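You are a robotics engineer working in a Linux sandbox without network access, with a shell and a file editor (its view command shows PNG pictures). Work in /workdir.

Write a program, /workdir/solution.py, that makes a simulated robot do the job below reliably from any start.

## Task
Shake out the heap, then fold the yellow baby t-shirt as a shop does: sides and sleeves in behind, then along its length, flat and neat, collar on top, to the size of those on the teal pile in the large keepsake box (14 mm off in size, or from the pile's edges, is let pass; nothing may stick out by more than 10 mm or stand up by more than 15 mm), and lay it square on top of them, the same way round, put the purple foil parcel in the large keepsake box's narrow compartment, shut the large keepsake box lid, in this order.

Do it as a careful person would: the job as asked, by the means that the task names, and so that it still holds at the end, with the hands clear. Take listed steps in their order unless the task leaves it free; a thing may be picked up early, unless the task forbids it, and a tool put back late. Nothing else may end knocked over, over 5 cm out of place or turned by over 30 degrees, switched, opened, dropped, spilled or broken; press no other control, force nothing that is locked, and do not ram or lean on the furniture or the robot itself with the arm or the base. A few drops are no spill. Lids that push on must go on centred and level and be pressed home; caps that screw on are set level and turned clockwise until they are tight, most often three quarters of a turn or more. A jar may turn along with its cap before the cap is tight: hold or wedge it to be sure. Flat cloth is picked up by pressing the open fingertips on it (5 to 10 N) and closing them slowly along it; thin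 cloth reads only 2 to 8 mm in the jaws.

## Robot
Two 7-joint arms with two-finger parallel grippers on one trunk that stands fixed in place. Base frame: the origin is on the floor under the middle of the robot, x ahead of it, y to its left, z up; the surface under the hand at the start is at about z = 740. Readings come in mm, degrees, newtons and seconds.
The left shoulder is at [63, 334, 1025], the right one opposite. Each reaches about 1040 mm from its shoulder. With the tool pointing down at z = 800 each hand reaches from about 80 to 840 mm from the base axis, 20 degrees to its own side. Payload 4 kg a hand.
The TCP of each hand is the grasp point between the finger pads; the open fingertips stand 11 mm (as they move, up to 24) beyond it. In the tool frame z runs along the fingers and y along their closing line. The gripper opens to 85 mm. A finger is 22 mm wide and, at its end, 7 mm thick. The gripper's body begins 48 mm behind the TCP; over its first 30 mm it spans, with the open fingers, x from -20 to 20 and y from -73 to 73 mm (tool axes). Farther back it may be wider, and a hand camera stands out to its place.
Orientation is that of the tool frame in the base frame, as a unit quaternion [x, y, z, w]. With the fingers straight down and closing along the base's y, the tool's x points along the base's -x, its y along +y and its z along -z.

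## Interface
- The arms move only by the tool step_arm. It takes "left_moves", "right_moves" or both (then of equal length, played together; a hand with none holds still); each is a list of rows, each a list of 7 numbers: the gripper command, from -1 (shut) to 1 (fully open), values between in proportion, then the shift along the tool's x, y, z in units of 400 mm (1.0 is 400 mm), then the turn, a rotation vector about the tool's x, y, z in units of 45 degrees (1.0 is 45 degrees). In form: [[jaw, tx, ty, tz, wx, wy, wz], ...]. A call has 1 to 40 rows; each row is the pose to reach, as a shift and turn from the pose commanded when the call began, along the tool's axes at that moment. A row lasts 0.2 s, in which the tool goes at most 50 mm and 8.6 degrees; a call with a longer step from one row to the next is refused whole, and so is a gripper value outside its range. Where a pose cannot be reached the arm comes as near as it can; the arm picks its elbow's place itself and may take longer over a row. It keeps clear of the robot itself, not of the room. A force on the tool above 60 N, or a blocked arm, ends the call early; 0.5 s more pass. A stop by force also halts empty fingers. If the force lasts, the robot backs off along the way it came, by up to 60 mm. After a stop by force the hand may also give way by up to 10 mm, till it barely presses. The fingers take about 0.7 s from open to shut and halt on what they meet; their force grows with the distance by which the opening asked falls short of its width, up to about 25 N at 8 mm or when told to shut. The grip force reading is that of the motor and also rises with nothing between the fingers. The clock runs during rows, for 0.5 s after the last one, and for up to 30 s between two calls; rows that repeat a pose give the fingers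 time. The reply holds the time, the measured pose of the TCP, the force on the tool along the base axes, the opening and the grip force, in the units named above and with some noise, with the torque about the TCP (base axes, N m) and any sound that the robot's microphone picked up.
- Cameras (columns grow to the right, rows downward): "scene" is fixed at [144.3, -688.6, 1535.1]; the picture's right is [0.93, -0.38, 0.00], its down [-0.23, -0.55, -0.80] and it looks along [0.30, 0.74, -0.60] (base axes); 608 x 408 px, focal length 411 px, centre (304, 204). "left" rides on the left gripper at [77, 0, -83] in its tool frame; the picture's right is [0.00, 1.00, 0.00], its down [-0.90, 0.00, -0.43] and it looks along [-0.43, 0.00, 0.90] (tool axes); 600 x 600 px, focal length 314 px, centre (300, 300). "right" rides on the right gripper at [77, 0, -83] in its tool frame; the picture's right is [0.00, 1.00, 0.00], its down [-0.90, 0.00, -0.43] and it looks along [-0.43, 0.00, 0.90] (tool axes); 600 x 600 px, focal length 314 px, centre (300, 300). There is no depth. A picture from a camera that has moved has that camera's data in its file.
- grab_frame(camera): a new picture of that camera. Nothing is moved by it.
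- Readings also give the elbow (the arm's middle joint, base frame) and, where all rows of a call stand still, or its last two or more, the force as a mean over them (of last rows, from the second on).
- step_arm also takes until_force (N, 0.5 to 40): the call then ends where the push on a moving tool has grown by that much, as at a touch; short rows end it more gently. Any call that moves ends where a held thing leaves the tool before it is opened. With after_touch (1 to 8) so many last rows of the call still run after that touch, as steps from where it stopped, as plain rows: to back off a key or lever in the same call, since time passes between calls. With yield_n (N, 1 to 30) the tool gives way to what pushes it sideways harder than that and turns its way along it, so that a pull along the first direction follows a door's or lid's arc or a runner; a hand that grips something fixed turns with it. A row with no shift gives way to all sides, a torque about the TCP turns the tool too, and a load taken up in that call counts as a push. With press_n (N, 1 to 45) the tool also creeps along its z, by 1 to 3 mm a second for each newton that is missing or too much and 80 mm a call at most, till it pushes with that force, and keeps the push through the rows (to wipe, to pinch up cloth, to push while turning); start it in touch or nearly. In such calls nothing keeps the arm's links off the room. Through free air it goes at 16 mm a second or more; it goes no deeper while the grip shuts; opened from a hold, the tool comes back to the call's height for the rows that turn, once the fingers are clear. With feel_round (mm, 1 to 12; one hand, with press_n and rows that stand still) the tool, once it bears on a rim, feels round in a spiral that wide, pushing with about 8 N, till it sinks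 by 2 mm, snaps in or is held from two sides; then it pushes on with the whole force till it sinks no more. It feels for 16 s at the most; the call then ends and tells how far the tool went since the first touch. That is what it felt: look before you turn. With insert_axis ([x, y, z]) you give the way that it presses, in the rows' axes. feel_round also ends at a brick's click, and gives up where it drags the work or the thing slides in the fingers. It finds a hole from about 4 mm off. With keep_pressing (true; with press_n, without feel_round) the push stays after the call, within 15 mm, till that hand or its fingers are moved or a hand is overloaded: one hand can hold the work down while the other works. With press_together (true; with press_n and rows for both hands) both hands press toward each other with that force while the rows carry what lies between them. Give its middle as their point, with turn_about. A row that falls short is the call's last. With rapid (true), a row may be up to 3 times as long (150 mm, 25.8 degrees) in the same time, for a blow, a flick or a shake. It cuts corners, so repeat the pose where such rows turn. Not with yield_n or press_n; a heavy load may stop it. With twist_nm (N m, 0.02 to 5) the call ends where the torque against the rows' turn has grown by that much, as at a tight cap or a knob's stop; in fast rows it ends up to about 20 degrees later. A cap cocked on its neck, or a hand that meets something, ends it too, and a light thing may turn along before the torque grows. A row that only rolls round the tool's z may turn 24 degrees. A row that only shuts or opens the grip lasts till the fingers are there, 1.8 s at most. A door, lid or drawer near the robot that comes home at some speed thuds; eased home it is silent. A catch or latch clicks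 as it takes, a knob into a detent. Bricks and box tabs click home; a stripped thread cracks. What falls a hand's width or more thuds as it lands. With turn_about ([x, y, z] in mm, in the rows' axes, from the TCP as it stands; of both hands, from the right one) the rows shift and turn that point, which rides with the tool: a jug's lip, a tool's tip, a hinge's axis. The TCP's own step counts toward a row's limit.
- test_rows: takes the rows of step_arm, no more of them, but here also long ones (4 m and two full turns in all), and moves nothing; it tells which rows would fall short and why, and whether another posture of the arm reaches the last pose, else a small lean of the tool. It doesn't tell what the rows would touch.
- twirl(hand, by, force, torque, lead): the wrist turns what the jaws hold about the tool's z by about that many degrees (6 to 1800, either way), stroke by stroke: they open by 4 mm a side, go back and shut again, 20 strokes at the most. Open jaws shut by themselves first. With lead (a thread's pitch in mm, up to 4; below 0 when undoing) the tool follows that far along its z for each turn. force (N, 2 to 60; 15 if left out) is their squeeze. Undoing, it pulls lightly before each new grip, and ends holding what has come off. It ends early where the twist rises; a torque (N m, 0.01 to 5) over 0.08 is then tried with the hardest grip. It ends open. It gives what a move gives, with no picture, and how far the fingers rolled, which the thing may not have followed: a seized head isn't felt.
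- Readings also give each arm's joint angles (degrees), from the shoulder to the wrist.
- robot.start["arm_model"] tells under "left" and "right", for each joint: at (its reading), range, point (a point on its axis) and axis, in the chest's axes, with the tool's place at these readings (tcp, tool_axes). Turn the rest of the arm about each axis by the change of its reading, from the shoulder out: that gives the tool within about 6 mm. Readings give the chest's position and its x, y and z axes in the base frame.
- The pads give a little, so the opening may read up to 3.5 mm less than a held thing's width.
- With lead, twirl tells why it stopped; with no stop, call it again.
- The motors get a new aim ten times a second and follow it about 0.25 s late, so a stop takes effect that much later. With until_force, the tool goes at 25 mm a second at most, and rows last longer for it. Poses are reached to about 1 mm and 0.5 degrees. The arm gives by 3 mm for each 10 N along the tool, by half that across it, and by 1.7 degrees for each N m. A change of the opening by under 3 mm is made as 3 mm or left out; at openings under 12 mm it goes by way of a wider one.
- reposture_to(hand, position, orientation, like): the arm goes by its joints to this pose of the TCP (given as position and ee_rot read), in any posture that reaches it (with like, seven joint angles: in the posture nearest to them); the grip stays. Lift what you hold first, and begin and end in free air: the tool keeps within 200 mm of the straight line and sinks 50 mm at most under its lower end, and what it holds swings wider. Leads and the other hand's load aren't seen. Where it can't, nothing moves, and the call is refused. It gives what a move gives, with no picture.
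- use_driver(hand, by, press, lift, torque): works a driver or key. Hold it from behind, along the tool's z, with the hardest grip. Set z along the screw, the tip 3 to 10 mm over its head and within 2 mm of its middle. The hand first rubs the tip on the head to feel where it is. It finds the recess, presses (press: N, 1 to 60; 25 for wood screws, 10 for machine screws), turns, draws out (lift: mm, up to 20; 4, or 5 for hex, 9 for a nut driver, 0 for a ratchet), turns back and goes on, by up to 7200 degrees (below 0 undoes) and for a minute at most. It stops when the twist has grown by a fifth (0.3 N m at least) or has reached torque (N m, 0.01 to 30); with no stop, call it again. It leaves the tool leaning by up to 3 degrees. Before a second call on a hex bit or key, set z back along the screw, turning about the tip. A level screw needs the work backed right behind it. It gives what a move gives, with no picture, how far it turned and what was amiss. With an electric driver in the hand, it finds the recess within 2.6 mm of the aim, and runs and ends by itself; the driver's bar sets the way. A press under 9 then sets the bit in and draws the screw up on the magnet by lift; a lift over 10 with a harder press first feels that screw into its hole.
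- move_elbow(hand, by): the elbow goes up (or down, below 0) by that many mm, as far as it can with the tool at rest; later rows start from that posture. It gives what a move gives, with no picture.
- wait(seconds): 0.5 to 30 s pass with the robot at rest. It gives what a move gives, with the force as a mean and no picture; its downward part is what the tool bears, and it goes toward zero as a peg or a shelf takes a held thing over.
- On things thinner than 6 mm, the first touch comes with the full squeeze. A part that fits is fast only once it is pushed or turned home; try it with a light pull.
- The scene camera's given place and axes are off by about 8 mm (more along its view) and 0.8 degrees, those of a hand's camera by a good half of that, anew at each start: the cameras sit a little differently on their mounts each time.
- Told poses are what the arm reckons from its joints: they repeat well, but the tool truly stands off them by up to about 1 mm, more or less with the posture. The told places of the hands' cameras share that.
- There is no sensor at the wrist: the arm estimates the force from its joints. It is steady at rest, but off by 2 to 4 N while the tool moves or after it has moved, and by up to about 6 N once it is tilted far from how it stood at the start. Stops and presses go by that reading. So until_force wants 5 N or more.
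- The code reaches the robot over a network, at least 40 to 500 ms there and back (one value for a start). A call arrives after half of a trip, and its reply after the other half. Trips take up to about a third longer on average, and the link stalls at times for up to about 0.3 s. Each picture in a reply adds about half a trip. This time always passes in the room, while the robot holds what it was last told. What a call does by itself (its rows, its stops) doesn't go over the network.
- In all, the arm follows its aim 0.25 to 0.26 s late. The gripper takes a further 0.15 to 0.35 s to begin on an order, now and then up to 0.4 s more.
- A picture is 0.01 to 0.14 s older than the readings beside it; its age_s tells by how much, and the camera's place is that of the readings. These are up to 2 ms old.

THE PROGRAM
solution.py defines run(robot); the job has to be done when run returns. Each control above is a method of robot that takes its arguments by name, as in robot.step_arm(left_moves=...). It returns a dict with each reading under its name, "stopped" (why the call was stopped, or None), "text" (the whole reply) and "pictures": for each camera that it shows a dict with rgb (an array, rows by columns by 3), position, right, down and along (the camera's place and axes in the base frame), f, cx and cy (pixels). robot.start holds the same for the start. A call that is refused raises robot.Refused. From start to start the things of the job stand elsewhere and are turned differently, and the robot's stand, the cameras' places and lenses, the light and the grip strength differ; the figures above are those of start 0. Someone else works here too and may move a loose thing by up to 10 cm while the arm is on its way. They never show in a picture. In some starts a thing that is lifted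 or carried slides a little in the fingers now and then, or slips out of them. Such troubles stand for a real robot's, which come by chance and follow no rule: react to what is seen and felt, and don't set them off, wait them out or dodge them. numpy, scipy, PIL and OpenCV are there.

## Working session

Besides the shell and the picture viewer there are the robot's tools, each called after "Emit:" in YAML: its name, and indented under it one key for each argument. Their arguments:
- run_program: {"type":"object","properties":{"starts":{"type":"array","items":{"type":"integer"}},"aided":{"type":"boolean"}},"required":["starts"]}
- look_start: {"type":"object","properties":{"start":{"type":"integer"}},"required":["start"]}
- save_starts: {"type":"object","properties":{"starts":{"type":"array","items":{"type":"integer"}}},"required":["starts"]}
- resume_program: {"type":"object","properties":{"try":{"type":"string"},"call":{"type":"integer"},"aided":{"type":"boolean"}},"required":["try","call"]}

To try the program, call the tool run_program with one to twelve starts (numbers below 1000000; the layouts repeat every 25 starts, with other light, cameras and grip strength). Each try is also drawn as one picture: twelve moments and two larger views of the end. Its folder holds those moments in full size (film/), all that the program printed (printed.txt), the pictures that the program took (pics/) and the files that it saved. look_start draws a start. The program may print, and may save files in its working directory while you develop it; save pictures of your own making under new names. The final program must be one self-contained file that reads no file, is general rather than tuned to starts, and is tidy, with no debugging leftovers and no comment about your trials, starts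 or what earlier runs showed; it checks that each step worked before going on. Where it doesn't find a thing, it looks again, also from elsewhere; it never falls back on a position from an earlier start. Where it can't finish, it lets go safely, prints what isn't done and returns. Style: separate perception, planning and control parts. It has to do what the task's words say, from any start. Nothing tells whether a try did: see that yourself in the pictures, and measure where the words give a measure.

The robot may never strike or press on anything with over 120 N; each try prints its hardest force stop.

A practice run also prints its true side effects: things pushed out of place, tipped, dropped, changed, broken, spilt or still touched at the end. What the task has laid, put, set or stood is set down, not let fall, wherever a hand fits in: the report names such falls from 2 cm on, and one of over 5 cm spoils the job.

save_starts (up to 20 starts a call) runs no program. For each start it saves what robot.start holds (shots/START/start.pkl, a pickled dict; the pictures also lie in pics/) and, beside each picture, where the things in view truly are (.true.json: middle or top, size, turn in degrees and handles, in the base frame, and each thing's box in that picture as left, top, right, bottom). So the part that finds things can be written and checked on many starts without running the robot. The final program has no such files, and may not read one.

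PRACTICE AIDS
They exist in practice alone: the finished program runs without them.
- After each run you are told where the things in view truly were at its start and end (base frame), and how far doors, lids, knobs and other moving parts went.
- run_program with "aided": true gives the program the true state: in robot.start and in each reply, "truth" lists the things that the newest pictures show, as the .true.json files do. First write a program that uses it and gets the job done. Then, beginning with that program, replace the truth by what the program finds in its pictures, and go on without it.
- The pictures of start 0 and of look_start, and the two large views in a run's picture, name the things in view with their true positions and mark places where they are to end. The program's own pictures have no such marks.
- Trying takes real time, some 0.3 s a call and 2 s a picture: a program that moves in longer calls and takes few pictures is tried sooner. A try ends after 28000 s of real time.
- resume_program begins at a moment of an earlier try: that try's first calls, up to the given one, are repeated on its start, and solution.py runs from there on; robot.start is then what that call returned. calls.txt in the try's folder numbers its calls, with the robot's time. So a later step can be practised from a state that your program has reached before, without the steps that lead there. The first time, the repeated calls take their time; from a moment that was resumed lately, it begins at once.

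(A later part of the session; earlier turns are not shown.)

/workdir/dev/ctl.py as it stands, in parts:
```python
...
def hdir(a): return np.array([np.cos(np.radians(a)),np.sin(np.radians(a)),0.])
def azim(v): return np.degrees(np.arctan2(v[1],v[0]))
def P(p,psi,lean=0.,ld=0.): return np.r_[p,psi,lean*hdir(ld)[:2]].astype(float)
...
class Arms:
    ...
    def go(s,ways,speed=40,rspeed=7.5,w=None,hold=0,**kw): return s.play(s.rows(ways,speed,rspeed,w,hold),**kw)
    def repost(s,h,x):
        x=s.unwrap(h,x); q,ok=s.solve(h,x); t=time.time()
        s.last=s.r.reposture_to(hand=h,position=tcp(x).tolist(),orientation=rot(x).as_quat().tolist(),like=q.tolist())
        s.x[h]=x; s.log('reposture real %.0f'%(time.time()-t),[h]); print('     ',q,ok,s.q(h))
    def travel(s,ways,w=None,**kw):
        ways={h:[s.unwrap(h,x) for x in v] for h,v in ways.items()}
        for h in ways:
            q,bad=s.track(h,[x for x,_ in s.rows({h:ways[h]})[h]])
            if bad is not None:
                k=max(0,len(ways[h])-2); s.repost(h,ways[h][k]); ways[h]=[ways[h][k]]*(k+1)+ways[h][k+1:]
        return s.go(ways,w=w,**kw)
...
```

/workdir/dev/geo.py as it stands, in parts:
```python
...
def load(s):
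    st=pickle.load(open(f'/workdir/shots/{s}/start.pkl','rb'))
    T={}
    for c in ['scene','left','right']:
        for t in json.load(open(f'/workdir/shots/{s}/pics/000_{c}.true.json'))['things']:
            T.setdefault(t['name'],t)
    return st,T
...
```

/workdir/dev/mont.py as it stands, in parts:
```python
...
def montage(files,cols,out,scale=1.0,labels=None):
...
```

View /workdir/start0/pics/000_scene.png

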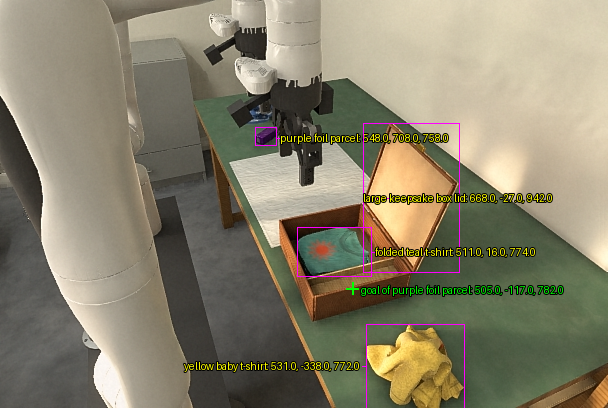

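```bash
cd /workdir; cat dev/t4.py; python3 dev/t4.py; cat dev/mont.py; cat dev/fake.py; cat shots/0/pics/000_scene.true.json | head -c 3500
```

```text
import sys; sys.path.insert(0,'/workdir/dev')
from geo import *
ims=[]
for s in range(25):
    st,T=load(s)
    b=T.get('folded teal t-shirt'); n=T.get("large keepsake box's narrow compartment"); p=T.get('purple foil parcel'); h=T.get('yellow baby t-shirt')
    g=lambda t:t and [int(v) for v in t.get('centre',t.get('top'))[:2]]
    print(s,'pile',g(b),'nar',g(n),n and n.get('yaw'),'parcel',g(p),p and p.get('yaw'),'heap',g(h))
    im=ortho(st['pictures']['scene'],(580,100),(450,950),740,res=5)
    for x in range(200,1001,200):
        cv2.line(im,(0,int((1030-x)/5)),(6,int((1030-x)/5)),(0,0,255),1)
    for y in range(-800,1001,200):
        cv2.line(im,(int((1050-y)/5),0),(int((1050-y)/5),12 if y else 180),(0,0,255),1)
    ims.append(im)
from mont import montage
montage(ims,4,'view/c.png',1.0)
0 pile [511, 16] nar [505, -117] -94.0 parcel [548, 708] 36.0 heap [531, -338]
1 pile None nar [547, -316] -107.0 parcel [514, 462] -50.0 heap [590, -591]
2 pile None nar [616, -281] -85.0 parcel [560, 490] -177.0 heap [479, -527]
3 pile None nar [497, -208] -117.0 parcel [482, 519] -99.0 heap [444, -505]
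4 pile None nar [626, -361] -82.0 parcel [555, 375] 124.0 heap [523, -605]
5 pile [513, -149] nar [577, -266] -63.0 parcel [464, 485] 50.0 heap [561, -514]
6 pile None nar [608, -382] -89.0 parcel [541, 458] -4.0 heap [478, -602]
7 pile None nar [602, -278] -78.0 parcel [579, 473] -36.0 heap [523, -474]
8 pile None nar [543, -525] -76.0 parcel [462, 224] 38.0 heap [476, -741]
9 pile None nar [597, -270] -97.0 parcel [591, 515] -88.0 heap [533, -493]
10 pile None nar [538, -173] -99.0 parcel [483, 579] 152.0 heap [488, -467]
11 pile None nar [584, -511] -89.0 parcel [523, 241] 82.0 heap [557, -712]
12 pile None nar [667, -259] -81.0 parcel [630, 536] 161.0 heap [621, -508]
13 pile None nar [561, -326] -92.0 parcel [555, 499] 12.0 heap [458, -519]
14 pile [376, -317] nar [416, -444] -74.0 parcel [423, 278] 43.0 heap [399, -679]
15 pile None nar [613, -282] -92.0 parcel [625, 472] -156.0 heap [598, -505]
16 pile None nar [435, 44] -88.0 parcel [375, 814] -73.0 heap [347, -197]
17 pile None nar [465, -341] -111.0 parcel [484, 436] 119.0 heap [530, -593]
18 pile None nar [466, -255] -102.0 parcel [430, 560] -156.0 heap [500, -493]
19 pile None nar [555, -175] -74.0 parcel [493, 596] -172.0 heap [487, -445]
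20 pile None nar [503, -279] -79.0 parcel [460, 544] -137.0 heap [417, -458]
21 pile None nar [568, -295] -94.0 parcel [522, 495] 97.0 heap [491, -549]
22 pile None nar [573, -426] -80.0 parcel [526, 393] -150.0 heap [473, -601]
23 pile None nar [636, -291] -69.0 parcel [586, 419] -58.0 heap [465, -517]
24 pile None nar [519, -205] -85.0 parcel [445, 520] 162.0 heap [495, -427]
import cv2,numpy as np,sys
def montage(files,cols,out,scale=1.0,labels=None):
    ims=[]
    for i,f in enumerate(files):
        im=cv2.imread(f) if isinstance(f,str) else f
        im=cv2.resize(im,None,fx=scale,fy=scale,interpolation=cv2.INTER_AREA if scale<1 else cv2.INTER_CUBIC)
        lab=labels[i] if labels else (f if isinstance(f,str) else str(i))
        cv2.putText(im,str(lab)[-40:],(3,14),cv2.FONT_HERSHEY_SIMPLEX,0.45,(0,0,255),1)
        ims.append(im)
    h=max(i.shape[0] for i in ims); w=max(i.shape[1] for i in ims)
    rows=(len(ims)+cols-1)//cols
    M=np.zeros((rows*h,cols*w,3),np.uint8)
    for i,im in enumerate(ims):
        M[i//cols*h:i//cols*h+im.shape[0],i%cols*w:i%cols*w+im.shape[1]]=im
    cv2.imwrite(out,M)
if __name__=='__main__':
    montage(sys.argv[4:],int(sys.argv[2]),sys.argv[1],float(sys.argv[3]))
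import sys,os,pickle,numpy as np
sys.path.insert(0,'/workdir/dev')
from kin import Kin
from scipy.spatial.transform import Rotation as Rot
class Fake:
    class Refused(Exception): pass
    def __init__(s,n,truth):
        s.start=pickle.load(open(f'/workdir/shots/{n%25}/start.pkl','rb')); s.K={h:Kin(s.start,h) for h in('left','right')}
        s.q={h:np.array(s.start[h+'_joint angles']) for h in s.K}; s.w={h:85 for h in s.K}; s.t=0; s.truth=truth; s.n=0
        s.p={h:np.array(s.start[h+'_position']) for h in s.K}; s.R={h:Rot.from_quat(s.start[h+'_ee_rot']) for h in s.K}
        s.start['truth']=truth(0); s.mind=1e9
    def reply(s,text=''):
        r=dict(t=s.t,stopped=None,text=text)
        for h in s.K:
            r.update({h+'_position':s.p[h].tolist(),h+'_ee_rot':s.R[h].as_quat().tolist(),h+'_ft_force':[0,0,0],h+'_gripper_width':s.w[h],h+'_grip_force':0,h+'_joint angles':s.q[h].tolist()})
        return r
    def gap(s):
        pts=[]
        for h in s.K:
            p,R,P,A=s.K[h].fk(s.q[h]); S,E,W=P[1],P[3],P[5]; u=np.linspace(0,1,9)[:,None]; z=R[:,2]
            c=np.vstack([S+(E-S)*u,E+(W-E)*u,W+(p-70*z-W)*u,[p+R@[77,0,-83]],[p+10*z]]); pts.append((c,np.r_[[50]*9,[46]*9,[45]*9,25,15]))
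        return (np.linalg.norm(pts[0][0][:,None]-pts[1][0],axis=2)-pts[0][1][:,None]-pts[1][1]).min()
    def step_arm(s,left_moves=None,right_moves=None,rapid=False,**k):
        M={h:m for h,m in(('left',left_moves),('right',right_moves)) if m}; p0=dict(s.p); R0=dict(s.R); g=1e9; bad=None
        for i in range(len(next(iter(M.values())))):
            for h,m in M.items():
                r=np.array(m[i]); p=p0[h]+R0[h].apply(r[1:4]*400); R=R0[h]*Rot.from_rotvec(r[4:]*45,degrees=True)
                f=3 if rapid else 1
                if np.linalg.norm(p-s.p[h])>50*f or np.degrees((s.R[h].inv()*R).magnitude())>8.6*f: print('TOO LONG',h,i,p,s.p[h])
                s.q[h],ok=s.K[h].ik(p,R.as_matrix(),s.q[h],iters=12,margin=.5); s.p[h]=p; s.R[h]=R; s.w[h]=(r[0]+1)*42.5
                if not ok and bad is None: bad=(h,i,p.round(),s.q[h].round())
            g=min(g,s.gap()); s.t+=.2
        s.t+=1; s.n+=1
        if bad: print('  call',s.n,'UNREACHABLE',bad)
        if g<15: print('  call',s.n,'gap',round(g),s.p)
        return s.reply()
    def reposture_to(s,hand,position,orientation,like):
        s.q[hand]=np.array(like); s.p[hand]=np.array(position); s.R[hand]=Rot.from_quat(orientation); return s.reply()
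    def grab_frame(s,camera):
        r=s.reply(); r['pictures']={camera:None}; r['truth']=s.truth(1); return r
{"time_s": 0.0, "things": [{"name": "yellow baby t-shirt", "centre": [531.0, -338.0, 772.0], "corners": [[462.0, -252.0, 746.0], [491.0, -423.0, 745.0], [596.0, -402.0, 742.0], [621.0, -265.0, 748.0]], "top_z": 849.0, "own_corners": [[484.0, -292.0, 742.0], [507.0, -327.0, 742.0], [501.0, -426.0, 745.0], [613.0, -280.0, 741.0]], "lies_open": 0.25, "neck": [594.0, -404.0, 749.0], "box": [366, 324, 464, 408]}, {"name": "purple foil parcel", "centre": [548.0, 708.0, 758.0], "size": [90.0, 40.0, 36.0], "yaw": 36.0, "tilt": 0, "foot_top_z": [740.0, 776.0], "box": [255, 127, 276, 145]}, {"name": "large keepsake box's narrow compartment", "top": [505.0, -117.0, 782.0], "size": [63.0, 230.0], "yaw": -94.0}, {"name": "large keepsake box lid", "centre": [668.0, -27.0, 942.0], "handles": [[689.0, -28.0, 1067.0]], "moves": "turns", "axis": [0.07, 1.0, 0.0], "pivot": [633.0, -24.0, 824.0], "now": 102.0, "shut_open": [0.0, 102.0], "box": [363, 123, 459, 272]}, {"name": "folded teal t-shirt", "centre": [511.0, 16.0, 774.0], "size": [163.0, 178.0, 20.0], "yaw": -94.0, "tilt": 0, "foot_top_z": [764.0, 784.0], "box": [297, 227, 371, 276]}]}
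```

```bash
cd /workdir; ls runs/007_start397/pics/*.png | xargs -n1 basename | tr '\n' ' '; python3 dev/mont.py view/a.png 4 0.66 $(ls runs/007_start397/pics/*.png | grep -v 000_ | head -12); cat runs/007_start397/calls.txt | head -5 | cut -c1-300; grep -m3 -n "" runs/007_start397/printed.txt | cut -c1-200
```

```text
000_left.png 000_right.png 000_scene.png 010_left.png 021_left.png 025_left.png 034_left.png 043_scene.png 052_left.png 067_left.png 077_left.png 081_left.png 083_scene.png 087_right.png 088_scene.png 1 14.1 s reposture_to
2 17.7 s reposture_to
3 20.1 s step_arm
4 29.4 s step_arm
5 36.9 s step_arm
```

View /workdir/view/a.png

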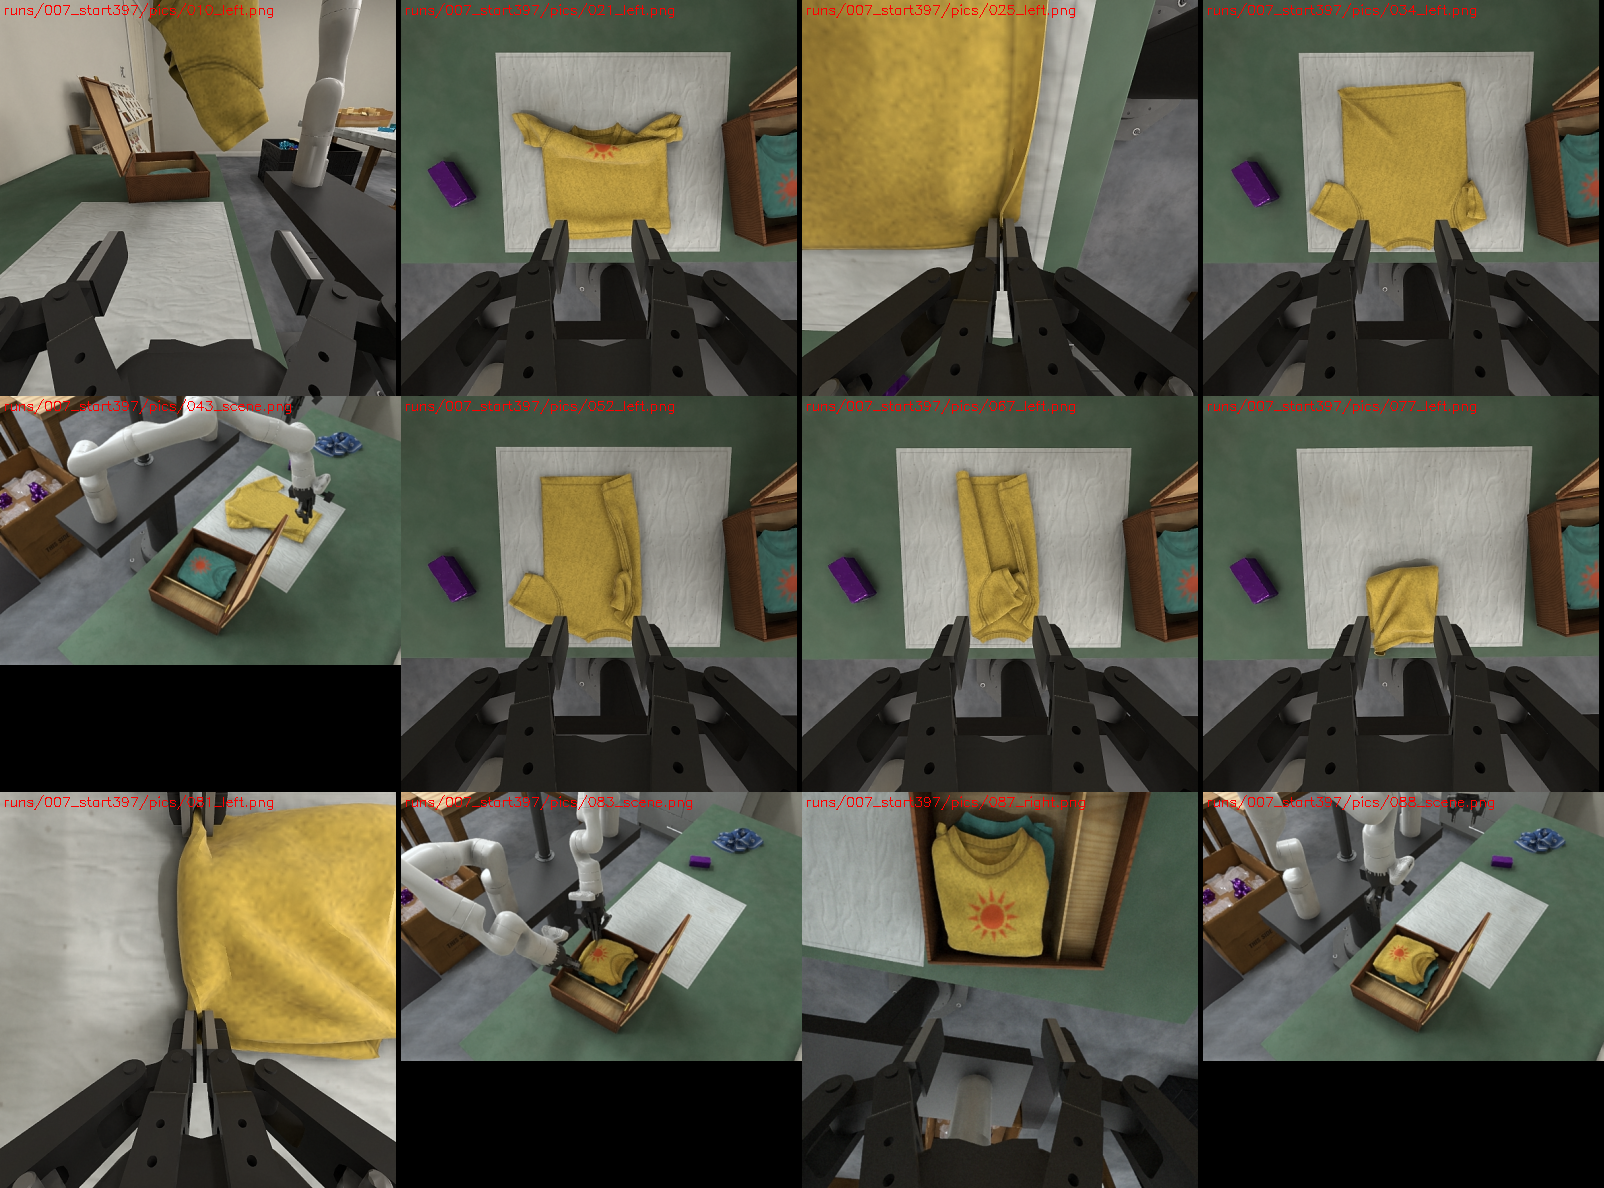

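```bash
cd /workdir; grep "step" runs/007_start397/log.txt | sed -E 's/ +/ /g' | cut -c1-230 | sed -n '1,6p;14,40p'
```

```text
[20.1|21] step 7 real 3 r[ 433.8 -677.9 900. 47.1 0. -0.1] e[0.3 0.3 0. ] F[0.6, 0.3, -0.6] w40.0 g0.1 l[450.2 300.8 999.9 -90. -0.1 -44.8] e[ 0.2 0.8 -0.1] F[-0.6, -1.3, -1.2] w85.2 g0.1
[29.4|90] step 13 real 69 r[ 433.8 -677.8 740.1 47.3 0. 0. ] e[0.2 0.5 1.6] F[-2.1, 0.8, 4.0] w3.2 g40.0
[36.9|178] step 32 real 88 r[ 450.2 40. 1290.5 89.7 18.8 51.5] e[0.2 0. 0.5] F[0.4, -1.2, -1.0] w2.8 g39.7 l[450.1 259.7 939.9 -90. -0.2 -90. ] e[ 0.1 -0.3 -0.1] F[0.8, 1.9, -2.7] w85.2 g0.0
[40.1|209] step 7 real 24 l[422.4 59.4 969.2 -90. -0.3 -90.1] e[-0.6 -0.6 0.2] F[-0.8, 0.2, -4.5] w60.4 g0.0
[46.3|266] step 2 real 57 l[422.9 60. 969.5 -90. -0.2 -90. ] e[-0.1 0. 0.5] F[-0.7, 0.2, -4.2] w3.6 g9.5
[49.4|297] step 10 real 31 l[ 415.5 252. 1150.7 -89.8 0.1 -20.1] e[0.5 0.7 0.7] F[-0.4, 0.0, -2.7] w3.6 g9.6 r[ 415.3 -71.6 1150.3 90.2 0.1 20. ] e[ 0.3 -0.2 0.3] F[-0.4, -0.8, 0.9] w2.8 g39.2
[79.0|524] step 8 {'rapid': True} real 28 l[ 414.9 211.6 1130.3 -90.1 10.1 0.1] e[-0.1 -0.1 0.3] F[0.0, 0.6, -0.2] w1.6 g39.4 r[ 414.8 -31.6 1130. 89.9 10.1 -0. ] e[-0.2 0.1 -0. ] F[-1.4, -0.1, -1.1] w2.0 g39.2
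[84.7|579] step 23 real 55 l[714.3 211.6 746.4 -90.2 0.2 -0.1] e[-0.7 -0.2 0.4] F[-1.0, 0.6, 0.0] w1.6 g39.5 r[714.9 -31.1 746.6 89.8 0.1 -0.1] e[-0.1 0.6 0.6] F[-1.6, 0.2, 0.3] w2.0 g39.3
[86.5|593] step 1 real 14 l[714.6 211.9 746. -90. 0.2 -0.1] e[-0.4 0.1 0. ] F[0.1, 0.5, -1.1] w35.6 g0.0 r[715.1 -31.5 745.7 89.8 0.2 -0.1] e[ 0.1 0.2 -0.3] F[-0.3, -0.4, -1.5] w36.0 g0.0
[90.7|603] step 15 real 10 l[ 505.7 90.7 1060.4 0.2 20.1 0.3] e[0.7 0.7 0.4] F[-0.1, -0.4, -0.3] w40.8 g0.0 r[ 374.4 -189.8 1000.3 60. 0.1 0.1] e[-0.6 0.2 0.3] F[0.5, -0.2, 0.0] w40.0 g0.0
[94.7|608] step 7 real 3 l[436.2 389.2 950.9 0.1 0. 0. ] e[ 1.2 -0.8 0.9] F[-0.3, 1.1, -0.2] w40.8 g0.1
[98.2|611] step 11 real 3 r[721.4 -30.3 801.4 3.7 19.7 1.3] e[0. 1. 0.4] F[0.6, -0.7, 0.0] w32.0 g0.1
[102.3|631] step 10 real 20 r[722.4 -29.9 745.9 4.2 20.1 1.4] e[1. 1.3 3.6] F[-1.0, 0.6, 2.4] w2.4 g39.3
[104.9|650] step 8 real 18 r[715.3 66.7 749.9 4.1 20.2 1.4] e[0.7 0.1 1.9] F[-0.7, -0.6, 0.5] w2.4 g39.6
[106.5|662] step 1 real 12 r[714.4 66.3 748.8 4.1 20.2 1.5] e[-0.2 -0.2 0.8] F[-0.5, 0.2, 0.9] w26.4 g0.1
[108.1|673] step 3 real 11 r[713.3 86.5 808.1 4.1 20.2 1.5] e[0.1 0. 0.1] F[-0.2, 0.4, -0.5] w26.4 g0.0
[112.0|678] step 8 real 3 r[466.7 -52.8 801.6 4. 0.2 -0.1] e[0. 0.2 0.6] F[-0.1, 0.4, 0.1] w32.4 g0.0
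[116.8|709] step 10 real 31 r[467.7 -50.5 742.1 4.2 0.3 0.2] e[1. 2.5 3.6] F[-1.1, 1.3, 7.5] w1.6 g39.4
[119.7|735] step 10 real 26 r[458.9 53.2 748.4 4.2 0.2 -0.2] e[-0.5 0.2 0.4] F[-1.2, 1.2, -0.8] w1.6 g39.1
[121.3|747] step 1 real 11 r[458.8 53.2 748. 4.2 0.1 -0.1] e[-0.5 0.1 0. ] F[-1.0, -0.3, -1.4] w25.6 g0.0
[122.9|757] step 3 real 10 r[458.2 73.1 808.2 4.2 0.2 -0.1] e[0.2 0.1 0.2] F[-0.8, -0.1, -0.7] w25.6 g0.0
[126.8|763] step 10 real 6 l[ 504.1 91. 1059.8 0.2 19.7 0. ] e[-0.9 1. -0.2] F[3.0, 2.8, 0.5] w40.8 g0.1 r[ 374.8 -189.7 1000.1 60.1 0. 0.2] e[-0.2 0.3 0.1] F[-0.6, 0.0, -0.7] w39.6 g0.2
[131.4|767] step 9 real 3 l[711.2 226.8 802.2 3.8 20. 1.4] e[-0.5 0. 1.2] F[0.8, 2.9, -1.0] w31.6 g0.0
[135.5|783] step 10 real 15 l[712.4 224.9 744.4 3.8 20.1 1.3] e[ 0.7 -1.8 2.1] F[-0.5, 0.2, 3.5] w0.0 g32.3
[138.2|792] step 8 real 9 l[718.1 128.9 748.5 3.8 20. 1.5] e[-0.3 -0. 0.5] F[-1.1, 1.4, 0.6] w0.0 g31.9
[140.9|797] step 1 real 5 l[718.5 129.4 747.9 3.8 20. 1.5] e[ 0.1 0.5 -0.1] F[-1.5, 1.1, 0.6] w26.0 g0.1
[142.5|805] step 3 real 8 l[719.9 109.3 808. 4. 20. 1.5] e[ 0.1 0.4 -0. ] F[1.0, 2.1, -2.4] w26.0 g0.0
[146.2|810] step 8 real 5 l[473.4 278.1 801.5 3.8 -0.1 -0.1] e[1.1 0.1 0.5] F[-1.1, 0.4, -0.6] w32.0 g0.1
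[150.2|833] step 10 real 23 l[474.5 276.7 742.2 4. 0.2 -0.3] e[ 2.3 -1.3 3.7] F[-0.6, -2.7, 6.2] w2.0 g39.9
[154.5|867] step 16 real 34 l[489.9 45. 749.4 4. 0. 0. ] e[ 1.6 -0.2 1.4] F[-0.2, 0.9, 2.7] w2.0 g39.4
[156.1|884] step 1 real 17 l[489.3 44.4 749. 4. 0.1 0. ] e[ 1. -0.8 1. ] F[0.1, -1.5, 2.0] w26.0 g0.0
[158.5|902] step 3 real 18 l[490.2 25.6 807.8 4. 0. 0. ] e[ 0.5 0.4 -0.2] F[0.4, 1.3, -0.8] w26.0 g0.1
[161.8|905] step 7 real 3 l[ 504.9 89.9 1059.9 0.1 20. -0.1] e[-0.1 -0.1 -0.1] F[-0.2, 2.2, -0.8] w40.0 g0.1 r[ 375.2 -190.2 999.4 60. 0. 0.2] e[ 0.2 -0.2 -0.6] F[0.8, 0.8, -0.6] w39.6 g0.1
```

```bash
cd /workdir; cat > dev/exp010.py <<'EOF'
import sys,os; sys.path.insert(0,'/workdir/dev')
from ctl import *
def run(robot):
    A=Arms(robot); T={}; rec=[]
    def pic(c,tag):
        A.pic(c); r=A.lastpic
        for t in r.get('truth',[]): T.setdefault(t['name'],t)
        rec.append(dict(tag=tag,cam=c,reply={k:v for k,v in r.items() if k!='pictures'},pic=r['pictures'][c]))
    for t in robot.start['truth']: T.setdefault(t['name'],t)
    A.repost('right',P([400,-400,1230],0,12,0)); A.repost('left',P([400,330,1230],0,12,0))
    pic('right','A'); pic('left','A'); pic('scene','A')
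    A.go({'right':[P([450,-400,1150],-80,10,0)],'left':[P([450,330,1150],80,10,0)]},speed=48)
    pic('right','B'); pic('left','B')
    A.go({'right':[P([450,-300,1150],80,10,0)],'left':[P([450,200,1150],-80,10,0)]},speed=48)
    pic('right','C'); pic('left','C')
    n=T["large keepsake box's narrow compartment"]; a=n['yaw']+90; c=np.array(n['top'])+101*hdir(a+90); c[2]=1080
    p=np.array(T['purple foil parcel']['centre'])
    A.travel({'right':[P(c-40*hdir(a),a,15,a)],'left':[P([p[0],p[1],930],azim(p-[63,334,0]),10,azim(p-[63,334,0]))]})
    pic('right','box'); pic('left','parcel'); pic('scene','B')
    h=np.array(T['yellow baby t-shirt']['centre'])
    A.go({'right':[P([h[0]-60,h[1],1100],0,10,0),P([h[0]-10,h[1],960],0,5,0)]},speed=48); pic('right','heap')
    A.go({'right':[P([h[0]-10,h[1],960],60,5,0)]},speed=48); pic('right','heap2')
    pickle.dump(dict(rec=rec,T=T,start=robot.start),open('survey.pkl','wb'))
EOF
cat > solution.py <<'EOF'
import sys; sys.path.insert(0,'/workdir/dev')
from exp010 import run
EOF
```

```text
(no output)
```

Emit:
run_program:
  starts: [1000,1001,1002,1003,1004,1005,1006,1007,1008,1009,1010,1011]
  aided: true

```text
start 1000: the program ran to its end; ended at 36 s after 19 calls; force stops 0; side effects: none; picture: runs/010_start1000/film.png
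truly, at the start (base frame, mm): yellow baby t-shirt middle [531.0, -338.0, 772.0], its own corners (two of the hem, then the upper outer ends) [[483.0, -292.0, 742.0], [507.0, -327.0, 742.0], [501.0, -426.0, 745.0], [613.0, -281.0, 741.0]], the middle of its top edge [594.0, -405.0, 749.0], 25% lying open; purple foil parcel middle [548.0, 708.0, 758.0], turned 36.0 degrees; large keepsake box's narrow compartment top [505.0, -117.0, 782.0], turned -94.0 degrees; large keepsake box lid middle [668.0, -27.0, 942.0], turned to 102.0 degrees (shut 0.0, open 102.0); large keepsake box middle [512.0, -16.0, 782.0], turned -94.0 degrees
truly, at the end (base frame, mm): yellow baby t-shirt middle [531.0, -338.0, 772.0], its own corners (two of the hem, then the upper outer ends) [[483.0, -292.0, 742.0], [507.0, -327.0, 742.0], [501.0, -426.0, 745.0], [613.0, -281.0, 741.0]], the middle of its top edge [594.0, -405.0, 749.0], 25% lying open; purple foil parcel middle [548.0, 708.0, 758.0], turned 36.0 degrees; large keepsake box lid middle [668.0, -27.0, 942.0], turned to 102.0 degrees (shut 0.0, open 102.0); blue printed napkin middle [591.0, 952.0, 756.0], its own corners [[493.0, 878.0, 741.0], [495.0, 971.0, 741.0], [658.0, 961.0, 740.0], [612.0, 872.0, 753.0]], 26% lying open; large keepsake box middle [512.0, -16.0, 782.0], turned -94.0 degrees; folded teal t-shirt middle [511.0, 16.0, 774.0], turned -94.0 degrees; folded teal t-shirt middle [515.0, 12.0, 754.0], turned -94.0 degrees
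truly, parts that move: large keepsake box lid turns from 0 (shut) to 102 (open) degrees: 102 at the start, 102 to 102 on the way, 102 at the end

start 1001: the program ran to its end; ended at 37 s after 19 calls; force stops 0; side effects: none; picture: runs/010_start1001/film.png
truly, at the start (base frame, mm): yellow baby t-shirt middle [590.0, -591.0, 772.0], its own corners (two of the hem, then the upper outer ends) [[558.0, -533.0, 742.0], [570.0, -574.0, 742.0], [535.0, -667.0, 745.0], [685.0, -561.0, 741.0]], the middle of its top edge [630.0, -674.0, 749.0], 25% lying open; purple foil parcel middle [514.0, 462.0, 758.0], turned -50.0 degrees; large keepsake box's narrow compartment top [547.0, -316.0, 782.0], turned -107.0 degrees; large keepsake box lid middle [726.0, -264.0, 942.0], turned to 102.0 degrees (shut 0.0, open 102.0); folded teal t-shirt middle [583.0, -187.0, 774.0], turned -107.0 degrees
truly, at the end (base frame, mm): yellow baby t-shirt middle [590.0, -591.0, 772.0], its own corners (two of the hem, then the upper outer ends) [[558.0, -533.0, 742.0], [570.0, -574.0, 742.0], [535.0, -667.0, 745.0], [685.0, -561.0, 741.0]], the middle of its top edge [630.0, -674.0, 749.0], 25% lying open; purple foil parcel middle [514.0, 462.0, 758.0], turned -50.0 degrees; large keepsake box's narrow compartment top [547.0, -316.0, 782.0], turned -107.0 degrees; large keepsake box lid middle [726.0, -264.0, 942.0], turned to 102.0 degrees (shut 0.0, open 102.0); blue printed napkin middle [590.0, 702.0, 756.0], its own corners [[493.0, 628.0, 741.0], [495.0, 721.0, 741.0], [658.0, 711.0, 740.0], [612.0, 622.0, 753.0]], 26% lying open; large keepsake box middle [577.0, -219.0, 782.0], turned -107.0 degrees
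truly, parts that move: large keepsake box lid turns from 0 (shut) to 102 (open) degrees: 102 at the start, 102 to 102 on the way, 102 at the end

start 1002: the program ran to its end; ended at 37 s after 19 calls; force stops 0; side effects: none; picture: runs/010_start1002/film.png
truly, at the start (base frame, mm): yellow baby t-shirt middle [479.0, -527.0, 772.0], its own corners (two of the hem, then the upper outer ends) [[447.0, -468.0, 742.0], [459.0, -509.0, 742.0], [424.0, -602.0, 745.0], [574.0, -496.0, 741.0]], the middle of its top edge [519.0, -608.0, 749.0], 24% lying open; purple foil parcel middle [560.0, 490.0, 758.0], turned -177.0 degrees; large keepsake box's narrow compartment top [616.0, -281.0, 782.0], turned -85.0 degrees; large keepsake box lid middle [762.0, -165.0, 942.0], turned to 102.0 degrees (shut 0.0, open 102.0)
truly, at the end (base frame, mm): yellow baby t-shirt middle [479.0, -527.0, 772.0], its own corners (two of the hem, then the upper outer ends) [[447.0, -468.0, 742.0], [459.0, -509.0, 742.0], [424.0, -602.0, 745.0], [574.0, -496.0, 741.0]], the middle of its top edge [519.0, -608.0, 749.0], 24% lying open; purple foil parcel middle [560.0, 490.0, 758.0], turned -177.0 degrees; large keepsake box's narrow compartment top [616.0, -281.0, 782.0], turned -85.0 degrees; large keepsake box lid middle [762.0, -165.0, 942.0], turned to 102.0 degrees (shut 0.0, open 102.0); blue printed napkin middle [590.0, 752.0, 756.0], its own corners [[493.0, 678.0, 741.0], [495.0, 771.0, 741.0], [658.0, 761.0, 740.0], [612.0, 672.0, 753.0]], 26% lying open; large keepsake box middle [606.0, -180.0, 782.0], turned -85.0 degrees
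truly, parts that move: large keepsake box lid turns from 0 (shut) to 102 (open) degrees: 102 at the start, 102 to 102 on the way, 102 at the end

start 1003: the program ran to its end; ended at 35 s after 19 calls; force stops 0; side effects: none; picture: runs/010_start1003/film.png
truly, at the start (base frame, mm): yellow baby t-shirt middle [444.0, -505.0, 772.0], its own corners (two of the hem, then the upper outer ends) [[418.0, -444.0, 742.0], [426.0, -486.0, 742.0], [383.0, -575.0, 745.0], [542.0, -484.0, 741.0]], the middle of its top edge [477.0, -591.0, 749.0], 25% lying open; purple foil parcel middle [482.0, 519.0, 758.0], turned -99.0 degrees; large keepsake box's narrow compartment top [497.0, -208.0, 782.0], turned -117.0 degrees; large keepsake box lid middle [682.0, -188.0, 942.0], turned to 102.0 degrees (shut 0.0, open 102.0)
truly, at the end (base frame, mm): yellow baby t-shirt middle [444.0, -505.0, 772.0], its own corners (two of the hem, then the upper outer ends) [[418.0, -444.0, 742.0], [426.0, -486.0, 742.0], [383.0, -575.0, 745.0], [542.0, -484.0, 741.0]], the middle of its top edge [477.0, -591.0, 749.0], 25% lying open; purple foil parcel middle [482.0, 519.0, 758.0], turned -99.0 degrees; large keepsake box's narrow compartment top [497.0, -208.0, 782.0], turned -117.0 degrees; large keepsake box lid middle [682.0, -188.0, 942.0], turned to 102.0 degrees (shut 0.0, open 102.0); blue printed napkin middle [540.0, 802.0, 756.0], its own corners [[443.0, 728.0, 741.0], [445.0, 821.0, 741.0], [608.0, 811.0, 740.0], [562.0, 722.0, 753.0]], 26% lying open; large keepsake box middle [542.0, -118.0, 782.0], turned -117.0 degrees
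truly, parts that move: large keepsake box lid turns from 0 (shut) to 102 (open) degrees: 102 at the start, 102 to 102 on the way, 102 at the end

start 1004: the program ran to its end; ended at 38 s after 19 calls; force stops 0; side effects: none; picture: runs/010_start1004/film.png
truly, at the start (base frame, mm): yellow baby t-shirt middle [523.0, -605.0, 772.0], its own corners (two of the hem, then the upper outer ends) [[495.0, -545.0, 742.0], [504.0, -586.0, 742.0], [462.0, -677.0, 745.0], [620.0, -582.0, 741.0]], the middle of its top edge [556.0, -690.0, 749.0], 25% lying open; purple foil parcel middle [555.0, 375.0, 758.0], turned 124.0 degrees; large keepsake box's narrow compartment top [626.0, -361.0, 782.0], turned -82.0 degrees; large keepsake box lid middle [766.0, -239.0, 942.0], turned to 102.0 degrees (shut 0.0, open 102.0)
truly, at the end (base frame, mm): yellow baby t-shirt middle [523.0, -605.0, 772.0], its own corners (two of the hem, then the upper outer ends) [[495.0, -545.0, 742.0], [504.0, -586.0, 742.0], [462.0, -677.0, 745.0], [620.0, -582.0, 741.0]], the middle of its top edge [556.0, -690.0, 749.0], 25% lying open; purple foil parcel middle [555.0, 375.0, 758.0], turned 124.0 degrees; large keepsake box's narrow compartment top [626.0, -361.0, 782.0], turned -82.0 degrees; large keepsake box lid middle [766.0, -239.0, 942.0], turned to 102.0 degrees (shut 0.0, open 102.0); blue printed napkin middle [590.0, 702.0, 756.0], its own corners [[493.0, 628.0, 741.0], [495.0, 721.0, 741.0], [658.0, 711.0, 740.0], [612.0, 622.0, 753.0]], 26% lying open; large keepsake box middle [612.0, -261.0, 782.0], turned -82.0 degrees; folded teal t-shirt middle [604.0, -230.0, 774.0], turned -81.0 degrees
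truly, parts that move: large keepsake box lid turns from 0 (shut) to 102 (open) degrees: 102 at the start, 102 to 102 on the way, 102 at the end

start 1005: the program ran to its end; ended at 33 s after 19 calls; force stops 0; side effects: none; picture: runs/010_start1005/film.png
truly, at the start (base frame, mm): yellow baby t-shirt middle [561.0, -514.0, 772.0], its own corners (two of the hem, then the upper outer ends) [[551.0, -448.0, 742.0], [548.0, -491.0, 742.0], [484.0, -567.0, 745.0], [661.0, -517.0, 741.0]], the middle of its top edge [572.0, -605.0, 749.0], 25% lying open; purple foil parcel middle [464.0, 485.0, 758.0], turned 50.0 degrees; large keepsake box's narrow compartment top [577.0, -266.0, 782.0], turned -63.0 degrees; large keepsake box lid middle [670.0, -104.0, 942.0], turned to 102.0 degrees (shut 0.0, open 102.0)
truly, at the end (base frame, mm): yellow baby t-shirt middle [561.0, -514.0, 772.0], its own corners (two of the hem, then the upper outer ends) [[551.0, -448.0, 742.0], [548.0, -491.0, 742.0], [484.0, -567.0, 745.0], [661.0, -517.0, 741.0]], the middle of its top edge [572.0, -605.0, 749.0], 25% lying open; purple foil parcel middle [464.0, 485.0, 758.0], turned 50.0 degrees; large keepsake box lid middle [670.0, -104.0, 942.0], turned to 102.0 degrees (shut 0.0, open 102.0); blue printed napkin middle [540.0, 752.0, 756.0], its own corners [[443.0, 678.0, 741.0], [445.0, 771.0, 741.0], [608.0, 761.0, 740.0], [562.0, 672.0, 753.0]], 26% lying open; large keepsake box middle [531.0, -176.0, 782.0], turned -63.0 degrees; folded teal t-shirt middle [513.0, -149.0, 774.0], turned -62.0 degrees
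truly, parts that move: large keepsake box lid turns from 0 (shut) to 102 (open) degrees: 102 at the start, 102 to 102 on the way, 102 at the end

start 1006: the program ran to its end; ended at 36 s after 19 calls; force stops 0; side effects: none; picture: runs/010_start1006/film.png
truly, at the start (base frame, mm): yellow baby t-shirt middle [479.0, -602.0, 772.0], its own corners (two of the hem, then the upper outer ends) [[464.0, -537.0, 742.0], [464.0, -579.0, 742.0], [405.0, -659.0, 745.0], [578.0, -599.0, 741.0]], the middle of its top edge [494.0, -692.0, 749.0], 25% lying open; purple foil parcel middle [541.0, 458.0, 758.0], turned -4.0 degrees; large keepsake box's narrow compartment top [608.0, -382.0, 782.0], turned -89.0 degrees; large keepsake box lid middle [763.0, -278.0, 942.0], turned to 102.0 degrees (shut 0.0, open 102.0)
truly, at the end (base frame, mm): yellow baby t-shirt middle [479.0, -602.0, 772.0], its own corners (two of the hem, then the upper outer ends) [[464.0, -537.0, 742.0], [464.0, -579.0, 742.0], [405.0, -659.0, 745.0], [578.0, -599.0, 741.0]], the middle of its top edge [494.0, -692.0, 749.0], 25% lying open; purple foil parcel middle [541.0, 458.0, 758.0], turned -4.0 degrees; large keepsake box's narrow compartment top [608.0, -382.0, 782.0], turned -89.0 degrees; large keepsake box lid middle [763.0, -278.0, 942.0], turned to 102.0 degrees (shut 0.0, open 102.0); blue printed napkin middle [590.0, 702.0, 756.0], its own corners [[493.0, 628.0, 741.0], [495.0, 721.0, 741.0], [658.0, 711.0, 740.0], [612.0, 622.0, 753.0]], 26% lying open; large keepsake box middle [607.0, -280.0, 782.0], turned -89.0 degrees; folded teal t-shirt middle [604.0, -249.0, 774.0], turned -89.0 degrees
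truly, parts that move: large keepsake box lid turns from 0 (shut) to 102 (open) degrees: 102 at the start, 102 to 102 on the way, 102 at the end

start 1007: the program ran to its end; ended at 35 s after 19 calls; force stops 0; side effects: none; picture: runs/010_start1007/film.png
truly, at the start (base frame, mm): yellow baby t-shirt middle [523.0, -474.0, 772.0], its own corners (two of the hem, then the upper outer ends) [[505.0, -410.0, 742.0], [507.0, -453.0, 742.0], [452.0, -536.0, 745.0], [622.0, -466.0, 741.0]], the middle of its top edge [543.0, -564.0, 749.0], 25% lying open; purple foil parcel middle [579.0, 473.0, 758.0], turned -36.0 degrees; large keepsake box's narrow compartment top [602.0, -278.0, 782.0], turned -78.0 degrees; large keepsake box lid middle [734.0, -146.0, 942.0], turned to 102.0 degrees (shut 0.0, open 102.0)
truly, at the end (base frame, mm): yellow baby t-shirt middle [523.0, -474.0, 772.0], its own corners (two of the hem, then the upper outer ends) [[505.0, -410.0, 742.0], [507.0, -453.0, 742.0], [452.0, -536.0, 745.0], [622.0, -466.0, 741.0]], the middle of its top edge [543.0, -564.0, 749.0], 25% lying open; purple foil parcel middle [579.0, 473.0, 758.0], turned -36.0 degrees; large keepsake box's narrow compartment top [602.0, -278.0, 782.0], turned -78.0 degrees; large keepsake box lid middle [734.0, -146.0, 942.0], turned to 102.0 degrees (shut 0.0, open 102.0); large keepsake box middle [581.0, -178.0, 782.0], turned -78.0 degrees; blue printed napkin middle [640.0, 802.0, 756.0], its own corners [[543.0, 728.0, 741.0], [545.0, 821.0, 741.0], [708.0, 811.0, 740.0], [662.0, 722.0, 753.0]], 26% lying open; folded teal t-shirt middle [571.0, -148.0, 774.0], turned -78.0 degrees
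truly, parts that move: large keepsake box lid turns from 0 (shut) to 102 (open) degrees: 102 at the start, 102 to 102 on the way, 102 at the end

start 1008: the program ran to its end; ended at 37 s after 19 calls; force stops 0; side effects: none; picture: runs/010_start1008/film.png
truly, at the start (base frame, mm): yellow baby t-shirt middle [476.0, -741.0, 772.0], its own corners (two of the hem, then the upper outer ends) [[439.0, -686.0, 742.0], [455.0, -725.0, 742.0], [430.0, -822.0, 745.0], [568.0, -701.0, 741.0]], the middle of its top edge [525.0, -818.0, 749.0], 24% lying open; purple foil parcel middle [462.0, 224.0, 758.0], turned 38.0 degrees; large keepsake box's narrow compartment top [543.0, -525.0, 782.0], turned -76.0 degrees; large keepsake box lid middle [670.0, -388.0, 942.0], turned to 102.0 degrees (shut 0.0, open 102.0)
truly, at the end (base frame, mm): yellow baby t-shirt middle [476.0, -741.0, 772.0], its own corners (two of the hem, then the upper outer ends) [[439.0, -686.0, 742.0], [455.0, -725.0, 742.0], [430.0, -822.0, 745.0], [568.0, -701.0, 741.0]], the middle of its top edge [525.0, -818.0, 749.0], 24% lying open; purple foil parcel middle [462.0, 224.0, 758.0], turned 38.0 degrees; large keepsake box's narrow compartment top [543.0, -525.0, 782.0], turned -76.0 degrees; large keepsake box lid middle [670.0, -388.0, 942.0], turned to 102.0 degrees (shut 0.0, open 102.0); large keepsake box middle [518.0, -427.0, 782.0], turned -76.0 degrees; blue printed napkin middle [491.0, 552.0, 756.0], its own corners [[393.0, 478.0, 741.0], [395.0, 571.0, 741.0], [558.0, 561.0, 740.0], [512.0, 472.0, 753.0]], 26% lying open; folded teal t-shirt middle [507.0, -397.0, 774.0], turned -75.0 degrees; folded teal t-shirt middle [512.0, -390.0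, 754.0], turned -76.0 degrees
truly, parts that move: large keepsake box lid turns from 0 (shut) to 102 (open) degrees: 102 at the start, 102 to 102 on the way, 102 at the end

start 1009: the program ran to its end; ended at 35 s after 19 calls; force stops 0; side effects: none; picture: runs/010_start1009/film.png
truly, at the start (base frame, mm): yellow baby t-shirt middle [534.0, -493.0, 772.0], its own corners (two of the hem, then the upper outer ends) [[504.0, -433.0, 742.0], [514.0, -474.0, 742.0], [475.0, -566.0, 745.0], [630.0, -467.0, 741.0]], the middle of its top edge [570.0, -577.0, 749.0], 25% lying open; purple foil parcel middle [591.0, 515.0, 758.0], turned -87.0 degrees; large keepsake box's narrow compartment top [597.0, -270.0, 782.0], turned -97.0 degrees; large keepsake box lid middle [765.0, -189.0, 942.0], turned to 102.0 degrees (shut 0.0, open 102.0)
truly, at the end (base frame, mm): yellow baby t-shirt middle [534.0, -493.0, 772.0], its own corners (two of the hem, then the upper outer ends) [[504.0, -433.0, 742.0], [514.0, -474.0, 742.0], [475.0, -566.0, 745.0], [630.0, -467.0, 741.0]], the middle of its top edge [570.0, -577.0, 749.0], 25% lying open; purple foil parcel middle [591.0, 515.0, 758.0], turned -87.0 degrees; large keepsake box's narrow compartment top [597.0, -270.0, 782.0], turned -97.0 degrees; large keepsake box lid middle [765.0, -189.0, 942.0], turned to 102.0 degrees (shut 0.0, open 102.0); blue printed napkin middle [640.0, 802.0, 756.0], its own corners [[543.0, 728.0, 741.0], [545.0, 821.0, 741.0], [708.0, 811.0, 740.0], [662.0, 722.0, 753.0]], 26% lying open; large keepsake box middle [610.0, -169.0, 782.0], turned -97.0 degrees; folded teal t-shirt middle [611.0, -137.0, 774.0], turned -97.0 degrees; folded teal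 t-shirt middle [615.0, -143.0, 754.0], turned -98.0 degrees
truly, parts that move: large keepsake box lid turns from 0 (shut) to 102 (open) degrees: 102 at the start, 102 to 102 on the way, 102 at the end

start 1010: the program ran to its end; ended at 39 s after 19 calls; force stops 0; side effects: none; picture: runs/010_start1010/film.png
truly, at the start (base frame, mm): yellow baby t-shirt middle [488.0, -467.0, 772.0], its own corners (two of the hem, then the upper outer ends) [[454.0, -410.0, 742.0], [467.0, -450.0, 742.0], [436.0, -544.0, 745.0], [582.0, -433.0, 741.0]], the middle of its top edge [531.0, -548.0, 749.0], 25% lying open; purple foil parcel middle [483.0, 579.0, 758.0], turned 152.0 degrees; large keepsake box's narrow compartment top [538.0, -173.0, 782.0], turned -99.0 degrees; large keepsake box lid middle [709.0, -98.0, 942.0], turned to 102.0 degrees (shut 0.0, open 102.0)
truly, at the end (base frame, mm): yellow baby t-shirt middle [488.0, -467.0, 772.0], its own corners (two of the hem, then the upper outer ends) [[454.0, -410.0, 742.0], [467.0, -450.0, 742.0], [436.0, -544.0, 745.0], [582.0, -433.0, 741.0]], the middle of its top edge [531.0, -548.0, 749.0], 25% lying open; purple foil parcel middle [483.0, 579.0, 758.0], turned 152.0 degrees; large keepsake box's narrow compartment top [538.0, -173.0, 782.0], turned -99.0 degrees; large keepsake box lid middle [709.0, -98.0, 942.0], turned to 102.0 degrees (shut 0.0, open 102.0); blue printed napkin middle [541.0, 852.0, 756.0], its own corners [[443.0, 778.0, 741.0], [445.0, 871.0, 741.0], [608.0, 861.0, 740.0], [562.0, 772.0, 753.0]], 26% lying open; large keepsake box middle [554.0, -73.0, 782.0], turned -99.0 degrees
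truly, parts that move: large keepsake box lid turns from 0 (shut) to 102 (open) degrees: 102 at the start, 102 to 102 on the way, 102 at the end

start 1011: the program ran to its end; ended at 38 s after 19 calls; force stops 0; side effects: none; picture: runs/010_start1011/film.png
truly, at the start (base frame, mm): yellow baby t-shirt middle [557.0, -712.0, 772.0], its own corners (two of the hem, then the upper outer ends) [[515.0, -661.0, 742.0], [534.0, -698.0, 742.0], [518.0, -796.0, 745.0], [645.0, -663.0, 741.0]], the middle of its top edge [613.0, -784.0, 749.0], 25% lying open; purple foil parcel middle [523.0, 241.0, 758.0], turned 82.0 degrees; large keepsake box's narrow compartment top [584.0, -511.0, 782.0], turned -89.0 degrees; large keepsake box lid middle [738.0, -407.0, 942.0], turned to 102.0 degrees (shut 0.0, open 102.0)
truly, at the end (base frame, mm): yellow baby t-shirt middle [557.0, -712.0, 772.0], its own corners (two of the hem, then the upper outer ends) [[515.0, -661.0, 742.0], [534.0, -698.0, 742.0], [518.0, -796.0, 745.0], [645.0, -663.0, 741.0]], the middle of its top edge [613.0, -784.0, 749.0], 25% lying open; purple foil parcel middle [523.0, 241.0, 758.0], turned 82.0 degrees; large keepsake box's narrow compartment top [584.0, -511.0, 782.0], turned -89.0 degrees; large keepsake box lid middle [738.0, -407.0, 942.0], turned to 102.0 degrees (shut 0.0, open 102.0); large keepsake box middle [582.0, -410.0, 782.0], turned -89.0 degrees; blue printed napkin middle [590.0, 552.0, 756.0], its own corners [[493.0, 478.0, 741.0], [495.0, 571.0, 741.0], [658.0, 561.0, 740.0], [612.0, 472.0, 753.0]], 26% lying open; folded teal t-shirt middle [579.0, -378.0, 774.0], turned -89.0 degrees; folded teal t-shirt middle [584.0, -378.0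, 754.0], turned -89.0 degrees
truly, parts that move: large keepsake box lid turns from 0 (shut) to 102 (open) degrees: 102 at the start, 102 to 102 on the way, 102 at the end
```

```bash
cd /workdir; cat > dev/sv.py <<'EOF'
import pickle,glob,numpy as np,sys
sys.path.insert(0,'/workdir/dev')
from mont import montage
def survey(n): 
    d=pickle.load(open(glob.glob(f'/workdir/runs/*_start{n}/survey.pkl')[0],'rb')); d['p']={(r['cam'],r['tag']):r['pic'] for r in d['rec']}; return d
if __name__=='__main__':
    d=survey(int(sys.argv[1]))
    montage([r['pic']['rgb'][...,::-1].copy() for r in d['rec']],4,'view/a.png',.66,[r['cam']+r['tag'] for r in d['rec']])
EOF
python3 dev/sv.py 1003
```

```text
(no output)
```

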